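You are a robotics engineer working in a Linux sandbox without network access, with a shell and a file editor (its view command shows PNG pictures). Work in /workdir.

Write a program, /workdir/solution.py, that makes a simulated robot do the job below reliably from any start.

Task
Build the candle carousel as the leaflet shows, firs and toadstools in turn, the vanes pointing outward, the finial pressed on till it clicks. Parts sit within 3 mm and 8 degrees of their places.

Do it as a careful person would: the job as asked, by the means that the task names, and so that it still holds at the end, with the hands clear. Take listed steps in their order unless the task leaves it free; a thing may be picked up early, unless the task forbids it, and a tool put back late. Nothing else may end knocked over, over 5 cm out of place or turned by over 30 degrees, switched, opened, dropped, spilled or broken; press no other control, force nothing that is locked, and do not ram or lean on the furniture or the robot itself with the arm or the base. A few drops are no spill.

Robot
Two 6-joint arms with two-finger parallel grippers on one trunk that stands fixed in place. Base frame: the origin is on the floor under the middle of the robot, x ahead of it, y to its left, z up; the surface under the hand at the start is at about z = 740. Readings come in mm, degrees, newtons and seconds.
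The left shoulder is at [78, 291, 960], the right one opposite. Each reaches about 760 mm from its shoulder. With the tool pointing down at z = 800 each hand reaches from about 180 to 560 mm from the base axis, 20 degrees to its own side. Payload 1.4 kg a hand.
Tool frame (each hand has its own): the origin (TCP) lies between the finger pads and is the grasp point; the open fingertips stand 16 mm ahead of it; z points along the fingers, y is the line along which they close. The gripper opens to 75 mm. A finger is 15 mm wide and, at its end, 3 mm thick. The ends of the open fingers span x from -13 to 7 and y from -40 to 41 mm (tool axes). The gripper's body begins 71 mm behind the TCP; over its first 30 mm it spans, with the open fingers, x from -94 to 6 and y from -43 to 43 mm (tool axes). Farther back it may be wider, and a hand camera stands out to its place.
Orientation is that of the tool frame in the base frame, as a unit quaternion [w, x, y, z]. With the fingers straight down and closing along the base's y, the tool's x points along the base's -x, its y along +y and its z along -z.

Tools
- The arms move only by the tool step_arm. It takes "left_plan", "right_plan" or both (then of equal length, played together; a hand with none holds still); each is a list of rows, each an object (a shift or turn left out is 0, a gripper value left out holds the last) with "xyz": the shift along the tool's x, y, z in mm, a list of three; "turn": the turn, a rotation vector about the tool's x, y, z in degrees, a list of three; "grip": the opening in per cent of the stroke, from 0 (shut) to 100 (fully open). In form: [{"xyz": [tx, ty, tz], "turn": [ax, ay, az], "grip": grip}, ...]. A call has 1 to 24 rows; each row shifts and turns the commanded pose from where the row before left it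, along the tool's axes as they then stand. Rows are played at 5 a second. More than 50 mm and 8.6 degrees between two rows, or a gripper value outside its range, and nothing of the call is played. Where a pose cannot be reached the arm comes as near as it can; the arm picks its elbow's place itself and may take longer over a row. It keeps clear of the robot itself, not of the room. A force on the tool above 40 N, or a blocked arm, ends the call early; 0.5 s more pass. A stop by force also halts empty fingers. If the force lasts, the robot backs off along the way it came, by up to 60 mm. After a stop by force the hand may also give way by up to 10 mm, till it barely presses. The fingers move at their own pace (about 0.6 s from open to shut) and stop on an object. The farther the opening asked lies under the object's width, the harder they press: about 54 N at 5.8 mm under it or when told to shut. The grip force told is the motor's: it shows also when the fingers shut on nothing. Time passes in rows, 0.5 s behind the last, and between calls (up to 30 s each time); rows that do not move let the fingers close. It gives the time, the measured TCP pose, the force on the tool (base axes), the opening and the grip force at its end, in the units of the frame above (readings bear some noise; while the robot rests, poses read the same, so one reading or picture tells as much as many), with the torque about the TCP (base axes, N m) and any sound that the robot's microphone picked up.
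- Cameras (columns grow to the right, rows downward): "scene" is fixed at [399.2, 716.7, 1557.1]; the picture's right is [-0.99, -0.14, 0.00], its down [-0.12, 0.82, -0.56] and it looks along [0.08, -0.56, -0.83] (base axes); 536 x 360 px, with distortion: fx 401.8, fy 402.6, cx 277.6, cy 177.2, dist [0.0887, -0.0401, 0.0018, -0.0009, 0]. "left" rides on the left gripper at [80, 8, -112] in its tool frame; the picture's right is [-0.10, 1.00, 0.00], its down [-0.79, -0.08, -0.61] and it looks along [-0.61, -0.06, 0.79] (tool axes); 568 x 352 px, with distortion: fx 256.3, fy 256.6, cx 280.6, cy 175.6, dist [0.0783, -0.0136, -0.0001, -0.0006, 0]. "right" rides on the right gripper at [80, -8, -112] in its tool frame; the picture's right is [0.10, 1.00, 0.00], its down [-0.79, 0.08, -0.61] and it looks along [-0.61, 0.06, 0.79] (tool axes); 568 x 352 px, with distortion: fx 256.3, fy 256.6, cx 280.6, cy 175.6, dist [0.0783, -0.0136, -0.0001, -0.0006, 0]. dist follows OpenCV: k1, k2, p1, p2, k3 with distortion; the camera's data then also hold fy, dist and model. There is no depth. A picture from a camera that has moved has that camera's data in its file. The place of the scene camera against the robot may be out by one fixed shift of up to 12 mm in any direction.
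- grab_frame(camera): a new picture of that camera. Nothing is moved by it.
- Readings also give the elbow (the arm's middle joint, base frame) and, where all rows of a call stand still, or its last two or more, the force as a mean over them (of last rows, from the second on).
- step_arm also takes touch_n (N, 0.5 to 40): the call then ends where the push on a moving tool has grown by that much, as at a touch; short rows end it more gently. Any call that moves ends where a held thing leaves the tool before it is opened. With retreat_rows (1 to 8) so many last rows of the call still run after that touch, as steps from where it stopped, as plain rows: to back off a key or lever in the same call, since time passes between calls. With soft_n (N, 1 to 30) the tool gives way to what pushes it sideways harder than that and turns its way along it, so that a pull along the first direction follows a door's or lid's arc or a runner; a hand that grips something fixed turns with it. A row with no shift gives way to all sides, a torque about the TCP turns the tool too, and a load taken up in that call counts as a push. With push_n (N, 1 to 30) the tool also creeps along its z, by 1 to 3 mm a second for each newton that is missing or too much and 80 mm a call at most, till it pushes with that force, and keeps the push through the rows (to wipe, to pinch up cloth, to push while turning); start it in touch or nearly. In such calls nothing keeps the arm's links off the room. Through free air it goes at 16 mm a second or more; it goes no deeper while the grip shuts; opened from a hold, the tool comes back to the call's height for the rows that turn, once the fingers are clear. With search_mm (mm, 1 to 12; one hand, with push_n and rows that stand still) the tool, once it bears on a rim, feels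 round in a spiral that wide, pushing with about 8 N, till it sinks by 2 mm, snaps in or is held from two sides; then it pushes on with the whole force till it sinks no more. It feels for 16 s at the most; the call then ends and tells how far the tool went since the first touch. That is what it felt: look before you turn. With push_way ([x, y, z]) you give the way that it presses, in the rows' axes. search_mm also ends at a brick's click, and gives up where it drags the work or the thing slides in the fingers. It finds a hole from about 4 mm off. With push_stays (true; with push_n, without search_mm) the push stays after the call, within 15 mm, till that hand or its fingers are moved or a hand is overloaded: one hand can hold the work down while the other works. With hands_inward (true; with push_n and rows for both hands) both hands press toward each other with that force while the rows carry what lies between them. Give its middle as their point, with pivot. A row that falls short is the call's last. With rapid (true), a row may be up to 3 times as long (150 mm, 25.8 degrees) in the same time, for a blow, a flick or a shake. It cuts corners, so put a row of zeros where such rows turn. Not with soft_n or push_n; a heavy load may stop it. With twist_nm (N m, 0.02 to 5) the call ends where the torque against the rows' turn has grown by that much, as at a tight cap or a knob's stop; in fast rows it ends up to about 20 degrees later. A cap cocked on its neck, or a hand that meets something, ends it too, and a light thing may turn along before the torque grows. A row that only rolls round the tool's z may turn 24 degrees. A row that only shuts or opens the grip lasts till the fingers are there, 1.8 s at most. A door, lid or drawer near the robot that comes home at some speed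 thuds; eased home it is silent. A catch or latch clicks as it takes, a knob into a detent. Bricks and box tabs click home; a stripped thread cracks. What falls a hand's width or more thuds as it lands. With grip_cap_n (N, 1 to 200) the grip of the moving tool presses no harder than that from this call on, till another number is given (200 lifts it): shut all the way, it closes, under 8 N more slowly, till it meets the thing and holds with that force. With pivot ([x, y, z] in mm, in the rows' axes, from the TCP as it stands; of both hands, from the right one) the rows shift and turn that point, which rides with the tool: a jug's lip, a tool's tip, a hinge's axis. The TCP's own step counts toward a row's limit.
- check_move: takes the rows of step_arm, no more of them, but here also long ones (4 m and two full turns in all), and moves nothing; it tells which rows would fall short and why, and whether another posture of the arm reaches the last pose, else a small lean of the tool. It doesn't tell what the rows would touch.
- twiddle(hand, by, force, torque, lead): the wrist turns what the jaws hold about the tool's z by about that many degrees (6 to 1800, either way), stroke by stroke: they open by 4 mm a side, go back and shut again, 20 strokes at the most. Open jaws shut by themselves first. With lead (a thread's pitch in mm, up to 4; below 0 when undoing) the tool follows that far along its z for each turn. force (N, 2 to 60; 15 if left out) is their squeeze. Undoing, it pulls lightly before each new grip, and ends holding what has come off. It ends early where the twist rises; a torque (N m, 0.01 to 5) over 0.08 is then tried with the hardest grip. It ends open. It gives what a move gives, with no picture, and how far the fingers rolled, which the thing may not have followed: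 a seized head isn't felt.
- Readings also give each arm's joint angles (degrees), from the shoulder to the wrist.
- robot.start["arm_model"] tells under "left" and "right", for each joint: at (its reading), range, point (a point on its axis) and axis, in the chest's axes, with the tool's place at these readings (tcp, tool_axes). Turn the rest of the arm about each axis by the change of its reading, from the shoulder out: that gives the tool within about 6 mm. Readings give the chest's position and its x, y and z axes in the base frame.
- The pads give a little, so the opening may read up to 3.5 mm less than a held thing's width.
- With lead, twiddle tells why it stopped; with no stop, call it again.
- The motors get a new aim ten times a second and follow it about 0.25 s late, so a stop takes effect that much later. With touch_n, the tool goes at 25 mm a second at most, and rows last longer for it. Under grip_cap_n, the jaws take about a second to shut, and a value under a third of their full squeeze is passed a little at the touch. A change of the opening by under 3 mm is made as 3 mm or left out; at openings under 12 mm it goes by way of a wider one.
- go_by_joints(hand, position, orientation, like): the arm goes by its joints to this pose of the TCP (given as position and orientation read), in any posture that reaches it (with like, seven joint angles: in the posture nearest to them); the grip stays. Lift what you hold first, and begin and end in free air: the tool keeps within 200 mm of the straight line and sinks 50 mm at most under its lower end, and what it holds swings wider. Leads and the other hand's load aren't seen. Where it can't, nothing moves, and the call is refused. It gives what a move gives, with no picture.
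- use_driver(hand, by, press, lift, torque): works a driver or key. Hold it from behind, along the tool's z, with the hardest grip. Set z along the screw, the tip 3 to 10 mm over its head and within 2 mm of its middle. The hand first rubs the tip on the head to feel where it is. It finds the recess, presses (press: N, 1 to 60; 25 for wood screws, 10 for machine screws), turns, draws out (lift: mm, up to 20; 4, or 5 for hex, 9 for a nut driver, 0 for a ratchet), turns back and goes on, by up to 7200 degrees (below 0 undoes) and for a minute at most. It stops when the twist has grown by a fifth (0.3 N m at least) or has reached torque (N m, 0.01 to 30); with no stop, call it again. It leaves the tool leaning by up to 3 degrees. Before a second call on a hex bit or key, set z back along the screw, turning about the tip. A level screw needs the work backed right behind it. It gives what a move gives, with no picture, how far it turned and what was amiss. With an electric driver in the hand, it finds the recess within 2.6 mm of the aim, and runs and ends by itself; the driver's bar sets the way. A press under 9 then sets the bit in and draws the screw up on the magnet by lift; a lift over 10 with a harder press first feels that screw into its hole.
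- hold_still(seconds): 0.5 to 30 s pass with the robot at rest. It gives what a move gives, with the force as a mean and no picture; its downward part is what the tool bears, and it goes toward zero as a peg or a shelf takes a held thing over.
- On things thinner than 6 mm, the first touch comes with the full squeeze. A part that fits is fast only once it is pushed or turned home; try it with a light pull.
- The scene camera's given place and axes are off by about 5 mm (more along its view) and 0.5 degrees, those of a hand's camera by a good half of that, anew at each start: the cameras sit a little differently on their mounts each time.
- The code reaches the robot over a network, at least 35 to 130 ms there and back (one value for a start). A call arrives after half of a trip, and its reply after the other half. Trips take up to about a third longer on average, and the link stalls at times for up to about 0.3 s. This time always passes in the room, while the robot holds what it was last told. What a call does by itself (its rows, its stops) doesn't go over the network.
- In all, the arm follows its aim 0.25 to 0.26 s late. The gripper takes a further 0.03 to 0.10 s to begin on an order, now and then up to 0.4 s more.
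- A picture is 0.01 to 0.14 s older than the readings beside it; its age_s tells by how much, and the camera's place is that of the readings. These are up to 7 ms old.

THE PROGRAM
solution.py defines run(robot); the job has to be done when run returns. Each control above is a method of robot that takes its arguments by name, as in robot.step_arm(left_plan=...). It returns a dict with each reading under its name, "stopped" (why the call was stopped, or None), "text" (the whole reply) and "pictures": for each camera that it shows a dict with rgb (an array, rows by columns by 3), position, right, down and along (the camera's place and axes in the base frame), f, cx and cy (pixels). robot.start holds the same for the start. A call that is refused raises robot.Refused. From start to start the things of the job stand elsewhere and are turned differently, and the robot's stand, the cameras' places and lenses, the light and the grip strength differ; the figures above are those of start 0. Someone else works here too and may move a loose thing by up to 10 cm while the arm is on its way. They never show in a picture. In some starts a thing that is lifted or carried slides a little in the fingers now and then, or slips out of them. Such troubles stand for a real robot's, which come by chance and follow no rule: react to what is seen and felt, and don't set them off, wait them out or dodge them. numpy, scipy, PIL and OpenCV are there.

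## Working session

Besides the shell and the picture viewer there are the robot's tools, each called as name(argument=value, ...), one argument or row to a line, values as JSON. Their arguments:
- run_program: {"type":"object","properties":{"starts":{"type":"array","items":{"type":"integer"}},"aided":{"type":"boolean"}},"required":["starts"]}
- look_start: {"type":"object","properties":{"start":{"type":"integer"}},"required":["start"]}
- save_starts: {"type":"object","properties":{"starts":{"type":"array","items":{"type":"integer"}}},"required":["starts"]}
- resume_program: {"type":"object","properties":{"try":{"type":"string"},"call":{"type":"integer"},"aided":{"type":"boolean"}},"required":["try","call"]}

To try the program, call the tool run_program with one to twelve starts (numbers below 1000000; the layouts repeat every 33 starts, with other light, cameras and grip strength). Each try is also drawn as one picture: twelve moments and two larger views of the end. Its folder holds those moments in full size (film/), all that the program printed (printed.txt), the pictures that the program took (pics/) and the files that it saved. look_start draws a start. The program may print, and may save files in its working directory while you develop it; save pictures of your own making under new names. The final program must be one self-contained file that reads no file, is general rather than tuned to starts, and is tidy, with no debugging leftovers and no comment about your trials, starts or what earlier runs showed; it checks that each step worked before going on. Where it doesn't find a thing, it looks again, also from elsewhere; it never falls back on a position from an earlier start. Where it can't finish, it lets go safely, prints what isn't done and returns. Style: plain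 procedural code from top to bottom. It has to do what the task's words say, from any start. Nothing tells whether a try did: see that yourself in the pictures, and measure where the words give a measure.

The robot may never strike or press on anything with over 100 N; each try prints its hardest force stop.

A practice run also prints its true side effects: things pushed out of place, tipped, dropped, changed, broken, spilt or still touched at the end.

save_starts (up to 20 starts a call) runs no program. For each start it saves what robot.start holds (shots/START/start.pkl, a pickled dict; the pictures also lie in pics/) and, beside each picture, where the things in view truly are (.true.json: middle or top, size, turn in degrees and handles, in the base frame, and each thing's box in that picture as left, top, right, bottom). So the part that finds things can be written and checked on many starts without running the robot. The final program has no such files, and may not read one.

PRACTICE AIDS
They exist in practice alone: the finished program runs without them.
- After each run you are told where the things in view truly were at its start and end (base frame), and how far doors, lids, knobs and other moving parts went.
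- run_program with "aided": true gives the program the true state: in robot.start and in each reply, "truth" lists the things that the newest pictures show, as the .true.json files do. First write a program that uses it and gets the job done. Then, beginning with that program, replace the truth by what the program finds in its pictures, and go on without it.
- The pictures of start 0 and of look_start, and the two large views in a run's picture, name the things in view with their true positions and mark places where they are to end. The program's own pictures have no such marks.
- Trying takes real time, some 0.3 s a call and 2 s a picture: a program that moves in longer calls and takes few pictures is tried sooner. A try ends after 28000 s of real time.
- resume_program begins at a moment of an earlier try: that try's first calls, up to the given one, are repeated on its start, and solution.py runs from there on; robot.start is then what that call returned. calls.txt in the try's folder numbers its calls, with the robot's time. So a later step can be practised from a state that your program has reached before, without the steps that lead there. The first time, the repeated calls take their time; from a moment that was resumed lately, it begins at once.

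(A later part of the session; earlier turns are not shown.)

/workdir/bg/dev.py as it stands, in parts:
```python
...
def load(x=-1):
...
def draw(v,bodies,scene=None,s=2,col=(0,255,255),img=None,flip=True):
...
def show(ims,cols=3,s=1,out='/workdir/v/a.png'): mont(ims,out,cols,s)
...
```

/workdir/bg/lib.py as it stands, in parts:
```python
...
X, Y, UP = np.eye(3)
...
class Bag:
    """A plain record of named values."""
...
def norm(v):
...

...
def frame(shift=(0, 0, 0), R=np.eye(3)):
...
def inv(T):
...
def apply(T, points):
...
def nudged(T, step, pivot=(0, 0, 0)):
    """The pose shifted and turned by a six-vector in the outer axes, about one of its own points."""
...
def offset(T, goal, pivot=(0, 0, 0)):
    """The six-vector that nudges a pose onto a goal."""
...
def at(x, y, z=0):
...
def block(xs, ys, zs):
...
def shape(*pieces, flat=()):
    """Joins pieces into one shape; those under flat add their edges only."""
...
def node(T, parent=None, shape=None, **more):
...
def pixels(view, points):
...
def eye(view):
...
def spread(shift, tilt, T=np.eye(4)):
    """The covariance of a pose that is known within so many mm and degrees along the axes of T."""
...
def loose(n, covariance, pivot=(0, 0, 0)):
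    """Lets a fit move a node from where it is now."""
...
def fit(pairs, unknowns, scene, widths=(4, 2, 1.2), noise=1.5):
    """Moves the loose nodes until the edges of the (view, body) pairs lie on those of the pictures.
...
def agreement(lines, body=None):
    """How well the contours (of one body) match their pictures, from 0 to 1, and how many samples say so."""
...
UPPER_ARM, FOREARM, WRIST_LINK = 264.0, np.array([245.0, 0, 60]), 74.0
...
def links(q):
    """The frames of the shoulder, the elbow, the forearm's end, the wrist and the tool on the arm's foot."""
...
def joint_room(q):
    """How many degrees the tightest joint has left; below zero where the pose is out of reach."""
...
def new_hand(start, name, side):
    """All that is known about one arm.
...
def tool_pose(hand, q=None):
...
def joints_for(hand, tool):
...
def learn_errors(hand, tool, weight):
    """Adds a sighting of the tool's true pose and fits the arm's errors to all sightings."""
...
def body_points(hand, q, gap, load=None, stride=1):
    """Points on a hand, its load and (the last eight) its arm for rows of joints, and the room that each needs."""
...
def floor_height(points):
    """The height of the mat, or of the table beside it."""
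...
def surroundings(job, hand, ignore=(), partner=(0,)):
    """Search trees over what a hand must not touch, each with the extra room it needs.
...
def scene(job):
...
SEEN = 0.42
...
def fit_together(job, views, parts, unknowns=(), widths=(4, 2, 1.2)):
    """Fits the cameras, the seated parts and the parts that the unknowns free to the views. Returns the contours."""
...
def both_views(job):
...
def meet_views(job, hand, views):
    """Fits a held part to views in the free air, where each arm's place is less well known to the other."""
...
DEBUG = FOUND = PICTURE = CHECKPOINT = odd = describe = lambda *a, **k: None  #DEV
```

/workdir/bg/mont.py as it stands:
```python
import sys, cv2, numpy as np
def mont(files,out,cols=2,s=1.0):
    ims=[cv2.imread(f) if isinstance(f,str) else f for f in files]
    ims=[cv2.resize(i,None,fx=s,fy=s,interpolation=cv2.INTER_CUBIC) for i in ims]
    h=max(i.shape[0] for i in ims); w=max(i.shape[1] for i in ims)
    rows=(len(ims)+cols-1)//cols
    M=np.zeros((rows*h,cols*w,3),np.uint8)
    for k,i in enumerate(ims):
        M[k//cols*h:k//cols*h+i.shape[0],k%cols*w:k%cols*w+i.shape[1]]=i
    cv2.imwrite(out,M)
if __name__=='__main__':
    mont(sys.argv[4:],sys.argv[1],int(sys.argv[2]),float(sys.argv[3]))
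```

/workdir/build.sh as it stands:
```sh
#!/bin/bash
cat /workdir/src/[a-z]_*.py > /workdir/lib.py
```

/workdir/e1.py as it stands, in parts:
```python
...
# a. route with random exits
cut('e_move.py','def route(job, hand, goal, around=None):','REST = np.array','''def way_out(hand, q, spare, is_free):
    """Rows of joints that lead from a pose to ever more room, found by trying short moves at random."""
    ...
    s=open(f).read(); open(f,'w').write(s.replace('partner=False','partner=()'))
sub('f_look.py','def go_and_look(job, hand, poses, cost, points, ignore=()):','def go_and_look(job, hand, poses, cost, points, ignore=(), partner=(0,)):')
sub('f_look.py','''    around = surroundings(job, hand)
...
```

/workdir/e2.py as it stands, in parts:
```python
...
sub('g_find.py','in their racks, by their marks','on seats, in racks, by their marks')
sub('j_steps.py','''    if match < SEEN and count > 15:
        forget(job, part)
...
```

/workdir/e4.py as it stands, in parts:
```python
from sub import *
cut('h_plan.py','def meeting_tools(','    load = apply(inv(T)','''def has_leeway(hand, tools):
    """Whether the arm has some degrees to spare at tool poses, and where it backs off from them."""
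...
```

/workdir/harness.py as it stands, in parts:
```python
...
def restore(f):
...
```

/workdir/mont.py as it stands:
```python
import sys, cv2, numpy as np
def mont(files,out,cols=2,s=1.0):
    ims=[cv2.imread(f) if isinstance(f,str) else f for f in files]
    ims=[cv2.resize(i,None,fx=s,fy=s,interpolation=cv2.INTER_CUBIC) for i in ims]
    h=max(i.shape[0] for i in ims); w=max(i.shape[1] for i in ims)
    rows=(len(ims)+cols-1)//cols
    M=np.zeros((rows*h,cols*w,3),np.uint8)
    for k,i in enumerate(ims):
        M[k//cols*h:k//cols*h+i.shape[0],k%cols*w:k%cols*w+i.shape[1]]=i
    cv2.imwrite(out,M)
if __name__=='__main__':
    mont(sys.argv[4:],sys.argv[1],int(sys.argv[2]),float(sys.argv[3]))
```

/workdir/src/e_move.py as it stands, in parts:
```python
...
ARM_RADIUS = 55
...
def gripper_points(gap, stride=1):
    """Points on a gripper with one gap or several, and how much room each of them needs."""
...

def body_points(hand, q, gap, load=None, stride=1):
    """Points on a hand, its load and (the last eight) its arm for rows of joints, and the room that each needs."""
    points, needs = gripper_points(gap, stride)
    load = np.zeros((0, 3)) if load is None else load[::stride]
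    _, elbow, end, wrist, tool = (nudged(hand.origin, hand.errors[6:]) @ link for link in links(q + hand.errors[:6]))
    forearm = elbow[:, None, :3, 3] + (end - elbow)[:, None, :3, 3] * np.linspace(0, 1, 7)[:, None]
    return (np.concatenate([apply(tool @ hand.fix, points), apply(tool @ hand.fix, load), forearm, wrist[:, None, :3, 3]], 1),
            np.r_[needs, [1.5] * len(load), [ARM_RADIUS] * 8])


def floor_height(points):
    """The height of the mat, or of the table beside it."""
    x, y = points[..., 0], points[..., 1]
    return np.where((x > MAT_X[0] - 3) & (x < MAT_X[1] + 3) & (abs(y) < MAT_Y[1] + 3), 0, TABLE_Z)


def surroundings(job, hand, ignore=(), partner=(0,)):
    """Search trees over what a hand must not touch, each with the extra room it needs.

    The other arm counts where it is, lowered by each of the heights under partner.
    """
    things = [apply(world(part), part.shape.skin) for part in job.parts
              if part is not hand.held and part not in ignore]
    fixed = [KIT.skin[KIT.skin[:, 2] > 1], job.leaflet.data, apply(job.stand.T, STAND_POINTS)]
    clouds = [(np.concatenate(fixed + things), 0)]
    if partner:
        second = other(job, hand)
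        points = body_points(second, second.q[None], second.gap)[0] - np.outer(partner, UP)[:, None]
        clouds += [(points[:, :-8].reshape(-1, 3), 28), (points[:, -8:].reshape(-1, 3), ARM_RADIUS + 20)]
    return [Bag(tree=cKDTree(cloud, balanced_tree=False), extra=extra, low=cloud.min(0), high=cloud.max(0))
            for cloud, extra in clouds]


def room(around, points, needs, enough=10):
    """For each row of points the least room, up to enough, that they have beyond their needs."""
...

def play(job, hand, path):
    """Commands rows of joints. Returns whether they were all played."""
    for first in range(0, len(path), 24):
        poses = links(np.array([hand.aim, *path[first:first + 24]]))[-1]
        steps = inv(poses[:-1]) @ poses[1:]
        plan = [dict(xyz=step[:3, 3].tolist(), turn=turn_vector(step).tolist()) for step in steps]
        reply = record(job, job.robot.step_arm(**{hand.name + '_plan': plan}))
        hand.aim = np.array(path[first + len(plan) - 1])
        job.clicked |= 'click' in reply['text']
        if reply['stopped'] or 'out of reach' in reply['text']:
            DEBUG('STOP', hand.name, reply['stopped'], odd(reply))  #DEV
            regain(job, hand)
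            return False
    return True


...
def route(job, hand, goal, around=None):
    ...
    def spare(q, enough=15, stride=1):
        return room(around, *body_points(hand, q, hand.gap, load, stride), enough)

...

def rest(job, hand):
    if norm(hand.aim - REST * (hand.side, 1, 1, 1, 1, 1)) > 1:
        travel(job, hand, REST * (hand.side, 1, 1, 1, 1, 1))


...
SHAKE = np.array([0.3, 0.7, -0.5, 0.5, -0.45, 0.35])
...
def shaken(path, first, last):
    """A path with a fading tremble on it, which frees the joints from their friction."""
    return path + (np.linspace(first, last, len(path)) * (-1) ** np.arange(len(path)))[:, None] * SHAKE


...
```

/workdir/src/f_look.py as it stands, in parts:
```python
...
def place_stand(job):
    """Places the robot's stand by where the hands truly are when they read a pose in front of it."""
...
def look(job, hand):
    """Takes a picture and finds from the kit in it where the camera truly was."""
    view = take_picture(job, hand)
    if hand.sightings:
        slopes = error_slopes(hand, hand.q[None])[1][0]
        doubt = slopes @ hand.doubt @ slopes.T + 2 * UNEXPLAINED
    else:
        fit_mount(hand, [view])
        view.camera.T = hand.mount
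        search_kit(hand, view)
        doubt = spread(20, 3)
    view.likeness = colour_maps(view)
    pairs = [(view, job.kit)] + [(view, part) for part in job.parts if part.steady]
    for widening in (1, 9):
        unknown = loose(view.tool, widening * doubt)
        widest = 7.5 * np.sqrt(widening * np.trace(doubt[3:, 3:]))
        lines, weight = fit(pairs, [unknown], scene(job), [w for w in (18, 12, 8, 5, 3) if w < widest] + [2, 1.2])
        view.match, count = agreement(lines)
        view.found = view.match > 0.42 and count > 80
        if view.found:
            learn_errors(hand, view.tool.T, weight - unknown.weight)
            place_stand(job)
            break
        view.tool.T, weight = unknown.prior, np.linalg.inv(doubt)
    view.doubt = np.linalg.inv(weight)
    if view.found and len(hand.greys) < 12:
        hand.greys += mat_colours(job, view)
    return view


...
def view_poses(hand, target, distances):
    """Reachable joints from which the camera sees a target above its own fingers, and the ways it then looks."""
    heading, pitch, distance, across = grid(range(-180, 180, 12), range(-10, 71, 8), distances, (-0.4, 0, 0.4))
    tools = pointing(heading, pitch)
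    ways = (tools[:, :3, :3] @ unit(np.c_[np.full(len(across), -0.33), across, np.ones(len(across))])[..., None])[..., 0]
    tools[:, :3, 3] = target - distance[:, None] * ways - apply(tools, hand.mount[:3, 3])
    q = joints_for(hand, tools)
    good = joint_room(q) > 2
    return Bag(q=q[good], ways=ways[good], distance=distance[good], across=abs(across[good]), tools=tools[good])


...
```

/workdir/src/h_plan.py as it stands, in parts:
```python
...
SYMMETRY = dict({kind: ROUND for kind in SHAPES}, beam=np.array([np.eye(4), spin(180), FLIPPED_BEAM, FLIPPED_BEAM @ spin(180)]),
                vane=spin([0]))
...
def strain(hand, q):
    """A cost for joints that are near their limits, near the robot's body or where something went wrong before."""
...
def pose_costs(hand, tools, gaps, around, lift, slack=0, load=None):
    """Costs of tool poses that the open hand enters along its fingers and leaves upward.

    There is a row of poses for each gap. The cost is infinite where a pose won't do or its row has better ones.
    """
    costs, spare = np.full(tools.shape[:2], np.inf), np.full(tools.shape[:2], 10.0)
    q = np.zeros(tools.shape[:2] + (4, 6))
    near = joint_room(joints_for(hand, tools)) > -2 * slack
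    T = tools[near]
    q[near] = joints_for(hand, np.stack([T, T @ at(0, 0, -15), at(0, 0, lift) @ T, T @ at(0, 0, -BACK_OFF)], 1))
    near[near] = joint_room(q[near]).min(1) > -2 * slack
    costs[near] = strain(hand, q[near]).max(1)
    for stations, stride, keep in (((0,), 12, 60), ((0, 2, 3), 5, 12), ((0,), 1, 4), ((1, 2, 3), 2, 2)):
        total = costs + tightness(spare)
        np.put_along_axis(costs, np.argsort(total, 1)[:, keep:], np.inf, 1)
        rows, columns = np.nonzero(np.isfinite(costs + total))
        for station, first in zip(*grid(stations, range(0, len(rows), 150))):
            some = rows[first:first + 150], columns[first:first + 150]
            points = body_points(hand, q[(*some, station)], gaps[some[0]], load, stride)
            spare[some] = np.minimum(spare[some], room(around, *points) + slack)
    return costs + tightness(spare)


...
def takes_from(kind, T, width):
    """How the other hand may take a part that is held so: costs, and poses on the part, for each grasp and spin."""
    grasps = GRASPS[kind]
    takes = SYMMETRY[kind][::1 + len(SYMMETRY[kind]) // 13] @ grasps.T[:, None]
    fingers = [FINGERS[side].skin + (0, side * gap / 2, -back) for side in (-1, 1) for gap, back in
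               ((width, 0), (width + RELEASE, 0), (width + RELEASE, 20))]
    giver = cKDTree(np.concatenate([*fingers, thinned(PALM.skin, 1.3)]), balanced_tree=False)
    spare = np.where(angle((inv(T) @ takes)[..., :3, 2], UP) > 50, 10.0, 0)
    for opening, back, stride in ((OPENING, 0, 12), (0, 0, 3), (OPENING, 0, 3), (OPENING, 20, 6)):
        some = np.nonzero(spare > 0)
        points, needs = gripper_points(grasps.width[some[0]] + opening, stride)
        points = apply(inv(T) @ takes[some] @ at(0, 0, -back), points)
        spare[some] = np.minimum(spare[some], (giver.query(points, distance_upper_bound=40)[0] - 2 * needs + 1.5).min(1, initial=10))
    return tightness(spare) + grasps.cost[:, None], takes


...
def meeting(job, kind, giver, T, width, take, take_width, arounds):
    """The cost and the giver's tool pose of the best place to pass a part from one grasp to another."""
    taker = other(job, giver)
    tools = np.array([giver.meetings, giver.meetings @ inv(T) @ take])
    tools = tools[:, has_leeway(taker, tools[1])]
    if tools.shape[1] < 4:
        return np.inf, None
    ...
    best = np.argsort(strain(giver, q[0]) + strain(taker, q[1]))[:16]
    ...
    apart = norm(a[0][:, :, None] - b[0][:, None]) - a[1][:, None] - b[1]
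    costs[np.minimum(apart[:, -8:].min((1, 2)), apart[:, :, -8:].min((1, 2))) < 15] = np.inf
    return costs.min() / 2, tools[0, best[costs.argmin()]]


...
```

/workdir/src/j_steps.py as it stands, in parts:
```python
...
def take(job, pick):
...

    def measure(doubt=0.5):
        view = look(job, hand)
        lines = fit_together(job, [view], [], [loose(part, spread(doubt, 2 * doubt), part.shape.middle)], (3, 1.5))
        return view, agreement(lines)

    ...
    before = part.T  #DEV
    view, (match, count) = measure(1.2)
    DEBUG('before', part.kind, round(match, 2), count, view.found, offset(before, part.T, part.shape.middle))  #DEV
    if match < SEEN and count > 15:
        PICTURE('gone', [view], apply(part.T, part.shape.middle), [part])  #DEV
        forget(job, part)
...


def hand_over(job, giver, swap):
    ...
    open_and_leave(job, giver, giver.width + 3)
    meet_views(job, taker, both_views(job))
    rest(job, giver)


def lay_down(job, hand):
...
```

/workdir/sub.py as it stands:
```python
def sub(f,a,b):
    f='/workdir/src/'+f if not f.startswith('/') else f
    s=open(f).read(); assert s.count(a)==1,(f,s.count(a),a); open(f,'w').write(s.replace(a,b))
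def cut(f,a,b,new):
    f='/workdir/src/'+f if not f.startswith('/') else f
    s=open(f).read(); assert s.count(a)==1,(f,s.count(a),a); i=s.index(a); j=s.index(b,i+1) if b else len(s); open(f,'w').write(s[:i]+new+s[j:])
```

```bash
cd /workdir; export OMP_NUM_THREADS=1 OPENBLAS_NUM_THREADS=1; grep -h "leant" runs/02*/texts.txt | cut -c1-200; sed -n '/^139[3-9] /p' runs/022_start95/texts.txt | cut -c1-120; cat > t12.py <<'EOF'
from harness import *
job,n,more=restore('runs/022_start95/sb1399.pkl'); h=job.hands[1]; V=more['views']; print(h.q.round(),tool_pose(h).round(2),job.stand.T[:3,3])
for T in (tool_pose(h),tool_pose(h)@at(0,0,45)):
    q=joints_for(h,T); P,N=body_points(h,q[None],h.gap); P=P[0]; B=apply(inv(job.stand.T),P)
    for nm,d in (('floor',P[:,2]-floor_height(P)),('stand',cKDTree(STAND_POINTS).query(B)[0]),('all',surroundings(job,h)[0].tree.query(P)[0])):
        for sl in (slice(0,-8),slice(-8,None)):
            k=np.argmin((d-N)[sl]); print(nm,d[sl][k].round(),N[sl][k].round(),apply(inv(T),P[sl][k]).round(),B[sl][k].round())
    print([ (h.foot@L)[:3,3].round() for L in links(q)])
show([draw(V[-1],scene(job),s=1.5)],1,1)
EOF
python3 t12.py; ls runs/022_start95/film
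```

```text
1397 step_arm ('right_plan', 14) 2579.0 11.0 21.6 [1.0, 0.5, -0.2] [-1.3, -2.0, 2.7] ['the right forearm leant on something, up to 8 N']
1398 step_arm ('right_plan', 1) 2580.0 11.0 33.6 [0.5, 0.6, -0.7] [-2.9, -3.0, 2.8] ['the right forearm leant on something, up to 8 N']
1399 step_arm ('right_plan', 10) 2582.6 11.0 33.6 [0.2, -0.2, -1.2] [0.0, 0.0, -2.5] ['the right forearm leant on something, up to 7 N']
1394 step_arm ('right_plan', 24) 2573.0 11.0 21.6 [-0.7, 0.9, 0.0] [-1.2, 0.1, 0.0] []
1395 step_arm ('right_plan', 9) 2575.4 11.0 21.6 [0.2, -0.7, -0.8] [-3.1, -1.8, 0.1] []
1397 step_arm ('right_plan', 14) 2579.0 11.0 21.6 [1.0, 0.5, -0.2] [-1.3, -2.0, 2.7] ['the right forearm leant on someth
1398 step_arm ('right_plan', 1) 2580.0 11.0 33.6 [0.5, 0.6, -0.7] [-2.9, -3.0, 2.8] ['the right forearm leant on somethi
1399 step_arm ('right_plan', 10) 2582.6 11.0 33.6 [0.2, -0.2, -1.2] [0.0, 0.0, -2.5] ['the right forearm leant on someth
[ 23.  26.  21.  51.   0. -11.] [[  -0.85   -0.52   -0.08 -177.66]
 [  -0.51    0.86   -0.05 -164.81]
 [   0.09    0.     -1.     74.97]
 [   0.      0.      0.      1.  ]] [-484.96   29.38 -746.97]
floor 61.0 2.0 [ -5. -19.  14.] [ 319. -210.  808.]
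floor 236.0 55.0 [ -42.    1. -165.] [ 355. -166.  983.]
stand 98.0 10.0 [  88.   23. -106.] [ 227. -216.  935.]
stand 227.0 55.0 [ -42.    1. -165.] [ 355. -166.  983.]
all 32.0 10.0 [-97.  31. -99.] [ 381. -115.  912.]
all 109.0 55.0 [ -42.    1. -165.] [ 355. -166.  983.]
[array([  78., -292.,  960.]), array([ 185., -247., 1197.]), array([ 379., -165., 1057.]), array([ 368., -169.,  983.]), array([ 308., -203.,  826.])]
floor 16.0 2.0 [ -5. -19.  14.] [ 316. -212.  763.]
floor 191.0 55.0 [ -42.    1. -165.] [ 352. -168.  938.]
stand 67.0 10.0 [  88.   23. -106.] [ 224. -218.  891.]
stand 202.0 55.0 [ -42.    1. -165.] [ 352. -168.  938.]
all 16.0 2.0 [ -5. -19.  14.] [ 316. -212.  763.]
all 91.0 55.0 [ -42.    1. -165.] [ 352. -168.  938.]
[array([  78., -292.,  960.]), array([ 206., -238., 1185.]), array([ 375., -167., 1012.]), array([ 365., -171.,  939.]), array([ 305., -205.,  781.])]
00_0s.png
01_47s.png
02_150s.png
03_257s.png
04_413s.png
05_637s.png
06_1005s.png
07_1242s.png
08_1532s.png
09_1887s.png
10_2461s.png
11_2890s.png
```

```bash
cd /workdir; export OMP_NUM_THREADS=1 OPENBLAS_NUM_THREADS=1; cat > t12.py <<'EOF'
from harness import *
job,n,more=restore('runs/022_start95/sb1399.pkl'); l,h=job.hands; V=more['views']; print(l.q.round(),[ (l.foot@L)[:3,3].round() for L in links(l.q)], apply(l.foot@links(l.q)[-1],(88,0,-122)).round())
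for T in (tool_pose(h),tool_pose(h)@at(0,0,45)):
    q=joints_for(h,T); P,N=body_points(h,q[None],h.gap); P=P[0]; B=apply(inv(job.stand.T),P)
    for c in surroundings(job,h)[1:]:
        d,j=c.tree.query(P)
        for sl in (slice(0,-8),slice(-8,None)):
            k=np.argmin((d-N)[sl]); print(d[sl][k].round(),N[sl][k].round(),B[sl][k].round(),apply(inv(job.stand.T),c.tree.data[j[sl][k]]).round())
EOF
python3 t12.py; cat bg/tp?.txt | sort -n | cut -c1-260
```

```text
[-13. -22.   6.  64. -47.  41.] [array([ 79., 296., 960.]), array([ -17.,  318., 1204.]), array([ 197.,  269., 1328.]), array([ 245.,  257., 1273.]), array([ 284.,  143., 1151.])] [ 239.  286. 1137.]
304.0 15.0 [ 348. -134. 1017.] [ 268.  127. 1151.]
318.0 55.0 [ 330. -176. 1079.] [ 268.  127. 1151.]
485.0 15.0 [ 348. -134. 1017.] [ 238.  264. 1272.]
488.0 55.0 [ 298. -190. 1103.] [ 238.  264. 1272.]
327.0 15.0 [ 344. -136.  972.] [ 266.  133. 1140.]
328.0 55.0 [ 302. -189. 1069.] [ 268.  127. 1151.]
511.0 15.0 [ 344. -136.  972.] [ 238.  264. 1272.]
498.0 55.0 [ 274. -201. 1097.] [ 238.  264. 1272.]cat: 'bg/tp?.txt': No such file or directory
```

```bash
cd /workdir; export OMP_NUM_THREADS=1 OPENBLAS_NUM_THREADS=1; ls shots | head -40 | tr '\n' ' '; cat > t13.py <<'EOF'
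from dev import *
ims=[]
for s in (0,5):
    st=pickle.load(open(f'shots/{s}/start.pkl','rb')); p=st['pictures']['scene']
    cam=node(frame(p['position'],np.transpose([p['right'],p['down'],p['along']])))
    v=Bag(camera=cam,rgb=p['rgb'],focal=np.array([p['f'],p['fy']]),centre=np.array([p['cx'],p['cy']]),distortion=np.array(p['dist']))
    S=3; im=cv2.resize(p['rgb'][...,::-1],None,fx=S,fy=S,interpolation=cv2.INTER_CUBIC)
    for name,side in (('left',1),('right',-1)):
        h=new_hand(st,name,side); L=[h.foot@l for l in links(h.q)]
        yaw0=L[2]@at(WRIST_LINK,0)
        for T,axes in ((yaw0,[UP,Y]),(L[2],[Y])):
            for a,col in zip(axes,[(0,255,255),(255,255,0)]):
                for uv in pixels(v,apply(T,np.outer(np.arange(-50,126,25),a))): cv2.circle(im,tuple(int(x) for x in (uv+.5)*S),2,col,-1)
        for T in L: cv2.circle(im,tuple(int(x) for x in (pixels(v,T[:3,3])+.5)*S),4,(0,0,255),-1)
    c=(pixels(v,np.array([330,130,1120.]))*S).astype(int); ims.append(im[max(0,c[1]-450):c[1]+300,max(0,c[0]-350):c[0]+350]); 
show([cv2.resize(i,(620,int(620*i.shape[0]/i.shape[1]))) for i in ims[:1]]*1,1,1.3)
EOF
python3 t13.py
```

```text
0 1 10 11 12 13 14 15 16 17 18 19 2 20 21 22 23 24 25 26 27 28 29 3 30 31 32 4 5 6 7 8 9 
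```

View /workdir/v/a.png

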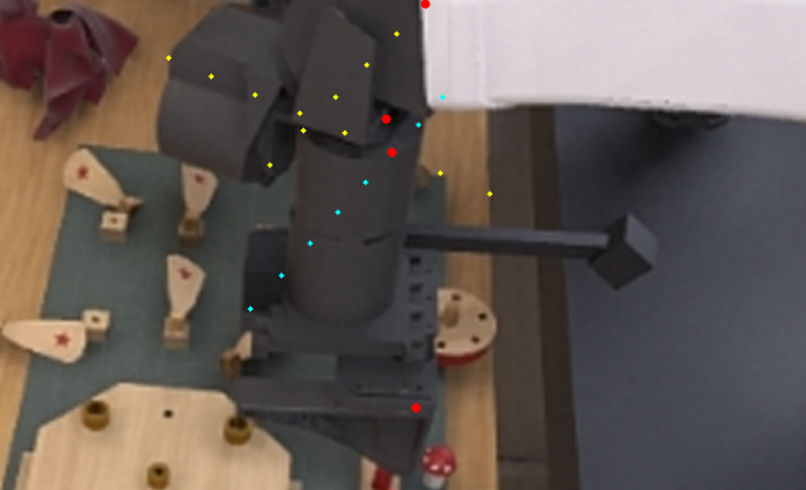

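```bash
cd /workdir; export OMP_NUM_THREADS=1 OPENBLAS_NUM_THREADS=1; cat > e5.py <<'EOF'
from sub import *
# arm shape
cut('e_move.py','def body_points(','def floor_height','''def body_points(hand, q, gap, load=None, stride=1):
    """Points on a hand, its load and (the last ten) its arm for rows of joints, and the room that each needs."""
    points, needs = gripper_points(gap, stride)
    load = np.zeros((0, 3)) if load is None else load[::stride]
    _, elbow, _, wrist, tool = (nudged(hand.origin, hand.errors[6:]) @ link for link in links(q + hand.errors[:6]))
    groups = [apply(tool @ hand.fix, points), apply(tool @ hand.fix, load),
              apply(elbow, np.outer(np.linspace(0, 1, 7), FOREARM)), apply(wrist, block(0, 0, (0, 45, 80)))]
    return np.concatenate(groups, 1), np.r_[needs, [1.5] * len(load), [ARM_RADIUS] * 10]


def own_room(q):
    """How much room the hand and its camera have beside their own upper arm."""
    shoulder, *_, tool = links(q)
    points = apply(inv(shoulder) @ tool, [(104, 24, -122), (104, -24, -122), (0, 0, 10)])
    return norm(points - np.clip(points[..., 2:], -80, UPPER_ARM) * UP).min(-1) - ARM_RADIUS


''')
sub('e_move.py','clouds += [(points[:, :-8].reshape(-1, 3), 28), (points[:, -8:].reshape(-1, 3), ARM_RADIUS + 20)]','clouds += [(points[:, :-10].reshape(-1, 3), 28), (points[:, -10:].reshape(-1, 3), ARM_RADIUS + 20)]')
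sub('h_plan.py','apart[:, -8:].min((1, 2)), apart[:, :, -8:].min((1, 2))) < 15]','apart[:, -10:].min((1, 2)), apart[:, :, -10:].min((1, 2))) < 10]')
sub('e_move.py','''        return room(around, *body_points(hand, q, hand.gap, load, stride), enough)''','''        return np.minimum(room(around, *body_points(hand, q, hand.gap, load, stride), enough), own_room(q))''')
sub('f_look.py','''    good = joint_room(q) > 2
''','''    good = joint_room(q) > 2
    good[good] = own_room(q[good]) > 15
''')
sub('h_plan.py','''    costs[near] = strain(hand, q[near]).max(1)
''','''    costs[near] = strain(hand, q[near]).max(1) + np.where(own_room(q[near]).min(1) > 0, 0, np.inf)
''')
# rows within the limits
cut('e_move.py','def play(','        plan = [','''def row_size(a, b):
    """The step between two rows of joints, as a share of the longest that is allowed."""
    step = offset(links(a)[-1], links(b)[-1])
    return max(norm(step[:3]) / 47, norm(step[3:]) / 8.1)


def play(job, hand, path):
    """Commands rows of joints. Returns whether they were all played."""
    path = [q for a, b in zip([hand.aim, *path], path)
            for q in np.linspace(a, b, 2 if row_size(a, b) < 1 else int(1.3 * row_size(a, b)) + 2)[1:]]
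    for first in range(0, len(path), 24):
        poses = links(np.array([hand.aim, *path[first:first + 24]]))[-1]
        steps = inv(poses[:-1]) @ poses[1:]
''')
sub('e_move.py','''    return path + (np.linspace(first, last, len(path)) * (-1) ** np.arange(len(path)))[:, None] * SHAKE''','''    sizes = np.minimum(np.linspace(first, last, len(path)), 0.95 / row_size(path[0] - SHAKE, path[0] + SHAKE))
    return path + (sizes * (-1) ** np.arange(len(path)))[:, None] * SHAKE''')
sub('e_move.py','''def rest(job, hand):
''','''def rest(job, hand):
    hand.fix = np.eye(4)
''')
sub('j_steps.py','''    meet_views(job, taker, both_views(job))
    rest(job, giver)
''','''    meet_views(job, taker, both_views(job))
    rest(job, giver)
    taker.fix = np.eye(4)
''')
# look
cut('f_look.py','    pairs = [(view, job.kit)] +','    if view.found and len(hand.greys)','''    prior, fits = view.tool.T, []
    for widening in (1, 6):
        view.tool.T = prior
        unknown = loose(view.tool, widening * doubt)
        widths = [w for w in (18, 12, 8, 5, 3) if w < 7.5 * np.sqrt(widening * np.trace(doubt[3:, 3:]))] + [2, 1.2]
        marks = [part for part in job.parts if part.steady or widening > 1 and all(part is not h.held for h in job.hands)]
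        lines, weight = fit([(view, body) for body in (job.kit, *marks)], [unknown], scene(job), widths)
        match, count = agreement(lines)
        fits.append(Bag(match=match * (count > 80), count=count, T=view.tool.T, weight=weight, news=weight - unknown.weight))
        if match > 0.58 and count > 300:
            break
    best = max(fits, key=lambda fit: (fit.match - 0.3) * np.sqrt(fit.count))
    view.found = best.match > 0.45
    view.tool.T, view.doubt = (best.T, np.linalg.inv(best.weight)) if view.found else (prior, 3 * doubt)
    DEBUG('look', hand.name, [(round(f.match, 2), f.count) for f in fits], offset(prior, view.tool.T), quiet=view.found)  #DEV
    if view.found:
        learn_errors(hand, best.T, best.news)
        place_stand(job)
''')
# take
sub('j_steps.py','''    def measure(doubt=0.5):
        view = look(job, hand)
        lines = fit_together(job, [view], [], [loose(part, spread(doubt, 2 * doubt), part.shape.middle)], (3, 1.5))
''','''    def measure(doubt=0.5, widths=(3, 1.5)):
        view = look(job, hand)
        lines = fit_together(job, [view], [], [loose(part, spread(doubt, 2 * doubt), part.shape.middle)], widths)
''')
sub('j_steps.py','measure(1.2)','measure(1.2, (7, 5, 3, 1.5))')
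sub('j_steps.py','''    if match < SEEN and count > 15:
        PICTURE('gone\'''','''    if match < 0.33 and count > 15:
        PICTURE('gone\'''')
sub('h_plan.py','''[::1 + len(SYMMETRY[kind]) // 13] @ grasps''','''[::1 + len(SYMMETRY[kind]) * len(grasps.T) // 3000] @ grasps''')
EOF
python3 e5.py && ./build.sh; cat bg/tp?.txt | sort -n | cut -c1-260;  cat bg/td?.txt | cut -c1-200 | grep -v "missing \[\] low  leaf"
```

```text
2: 11s tries 18 missing [] [beam [-123.  411.    0.] d[9.  0.2 0.5] tilt 25/33] low  leaf [[273.0, -310.0], [234.0, 100.0]] false [(0.3, 'toadstool')]
8: 36s tries 38 missing [] [vane [ 108. -143.    2.] d[-5.  -6.9  1.9] tilt 65/44] low  leaf [[201.0, -190.0], [180.0, 220.0]] false [(0.41, 'vane')]
18: 31s tries 31 missing [] low vane0.55 leaf [[234.0, -190.0], [237.0, 130.0]] false [(0.35, 'vane')]
13: 47s tries 55 missing [] low vane0.56 fir0.54 leaf [[201.0, -250.0], [303.0, 140.0]] false [(0.38, 'fir')]
15: 36s tries 39 missing ['vane'] [vane [-230.  -43.    6.] d[ 233.2 -157.4    8.5] tilt 0/109] low  leaf [[279.0, -250.0], [216.0, 130.0]] false [(0.54, 'vane')]cat: 'bg/tp?.txt': No such file or directory
```

```bash
cd /workdir; ls; wc -l src/*.py; ps aux | grep -c "t[pd].py"; cat bg/tp0.txt bg/tp1.txt 2>/dev/null | grep -i fail | head -40; df -h . | tail -1
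```

```text
__pycache__
ba.py
ba27.pkl
bg
build.sh
cal27.pkl
cal27.py
cams10.pkl
cams27.pkl
cams27b.pkl
ck16.pkl
crop.py
cs.py
dev.py
ds
ds.py
e1.py
e2.py
e3.py
e4.py
e5.py
ex.py
exp.py
geo.json
geo0.json
harness.py
kin.py
lg.py
lib.py
ll.sh
mk.py
mont.py
old
pics
pp.sh
runs
shots
solution.py
src
start0
sub.py
t.py
t10.py
t11.py
t12.py
t13.py
t2.py
t3.py
t4.py
t5.py
t6.py
t7.py
t8.py
t9.py
td.py
tk.py
tp.py
tr.py
tr2.py
v
vane_views.pkl
vis.py
   233 src/a_base.py
   119 src/b_models.py
   184 src/c_vision.py
   107 src/d_arm.py
   277 src/e_move.py
   223 src/f_look.py
   352 src/g_find.py
   218 src/h_plan.py
   237 src/i_track.py
   296 src/j_steps.py
   111 src/k_run.py
  2357 total
2
/dev/vda        252G  6.3G   75G   8% /
```

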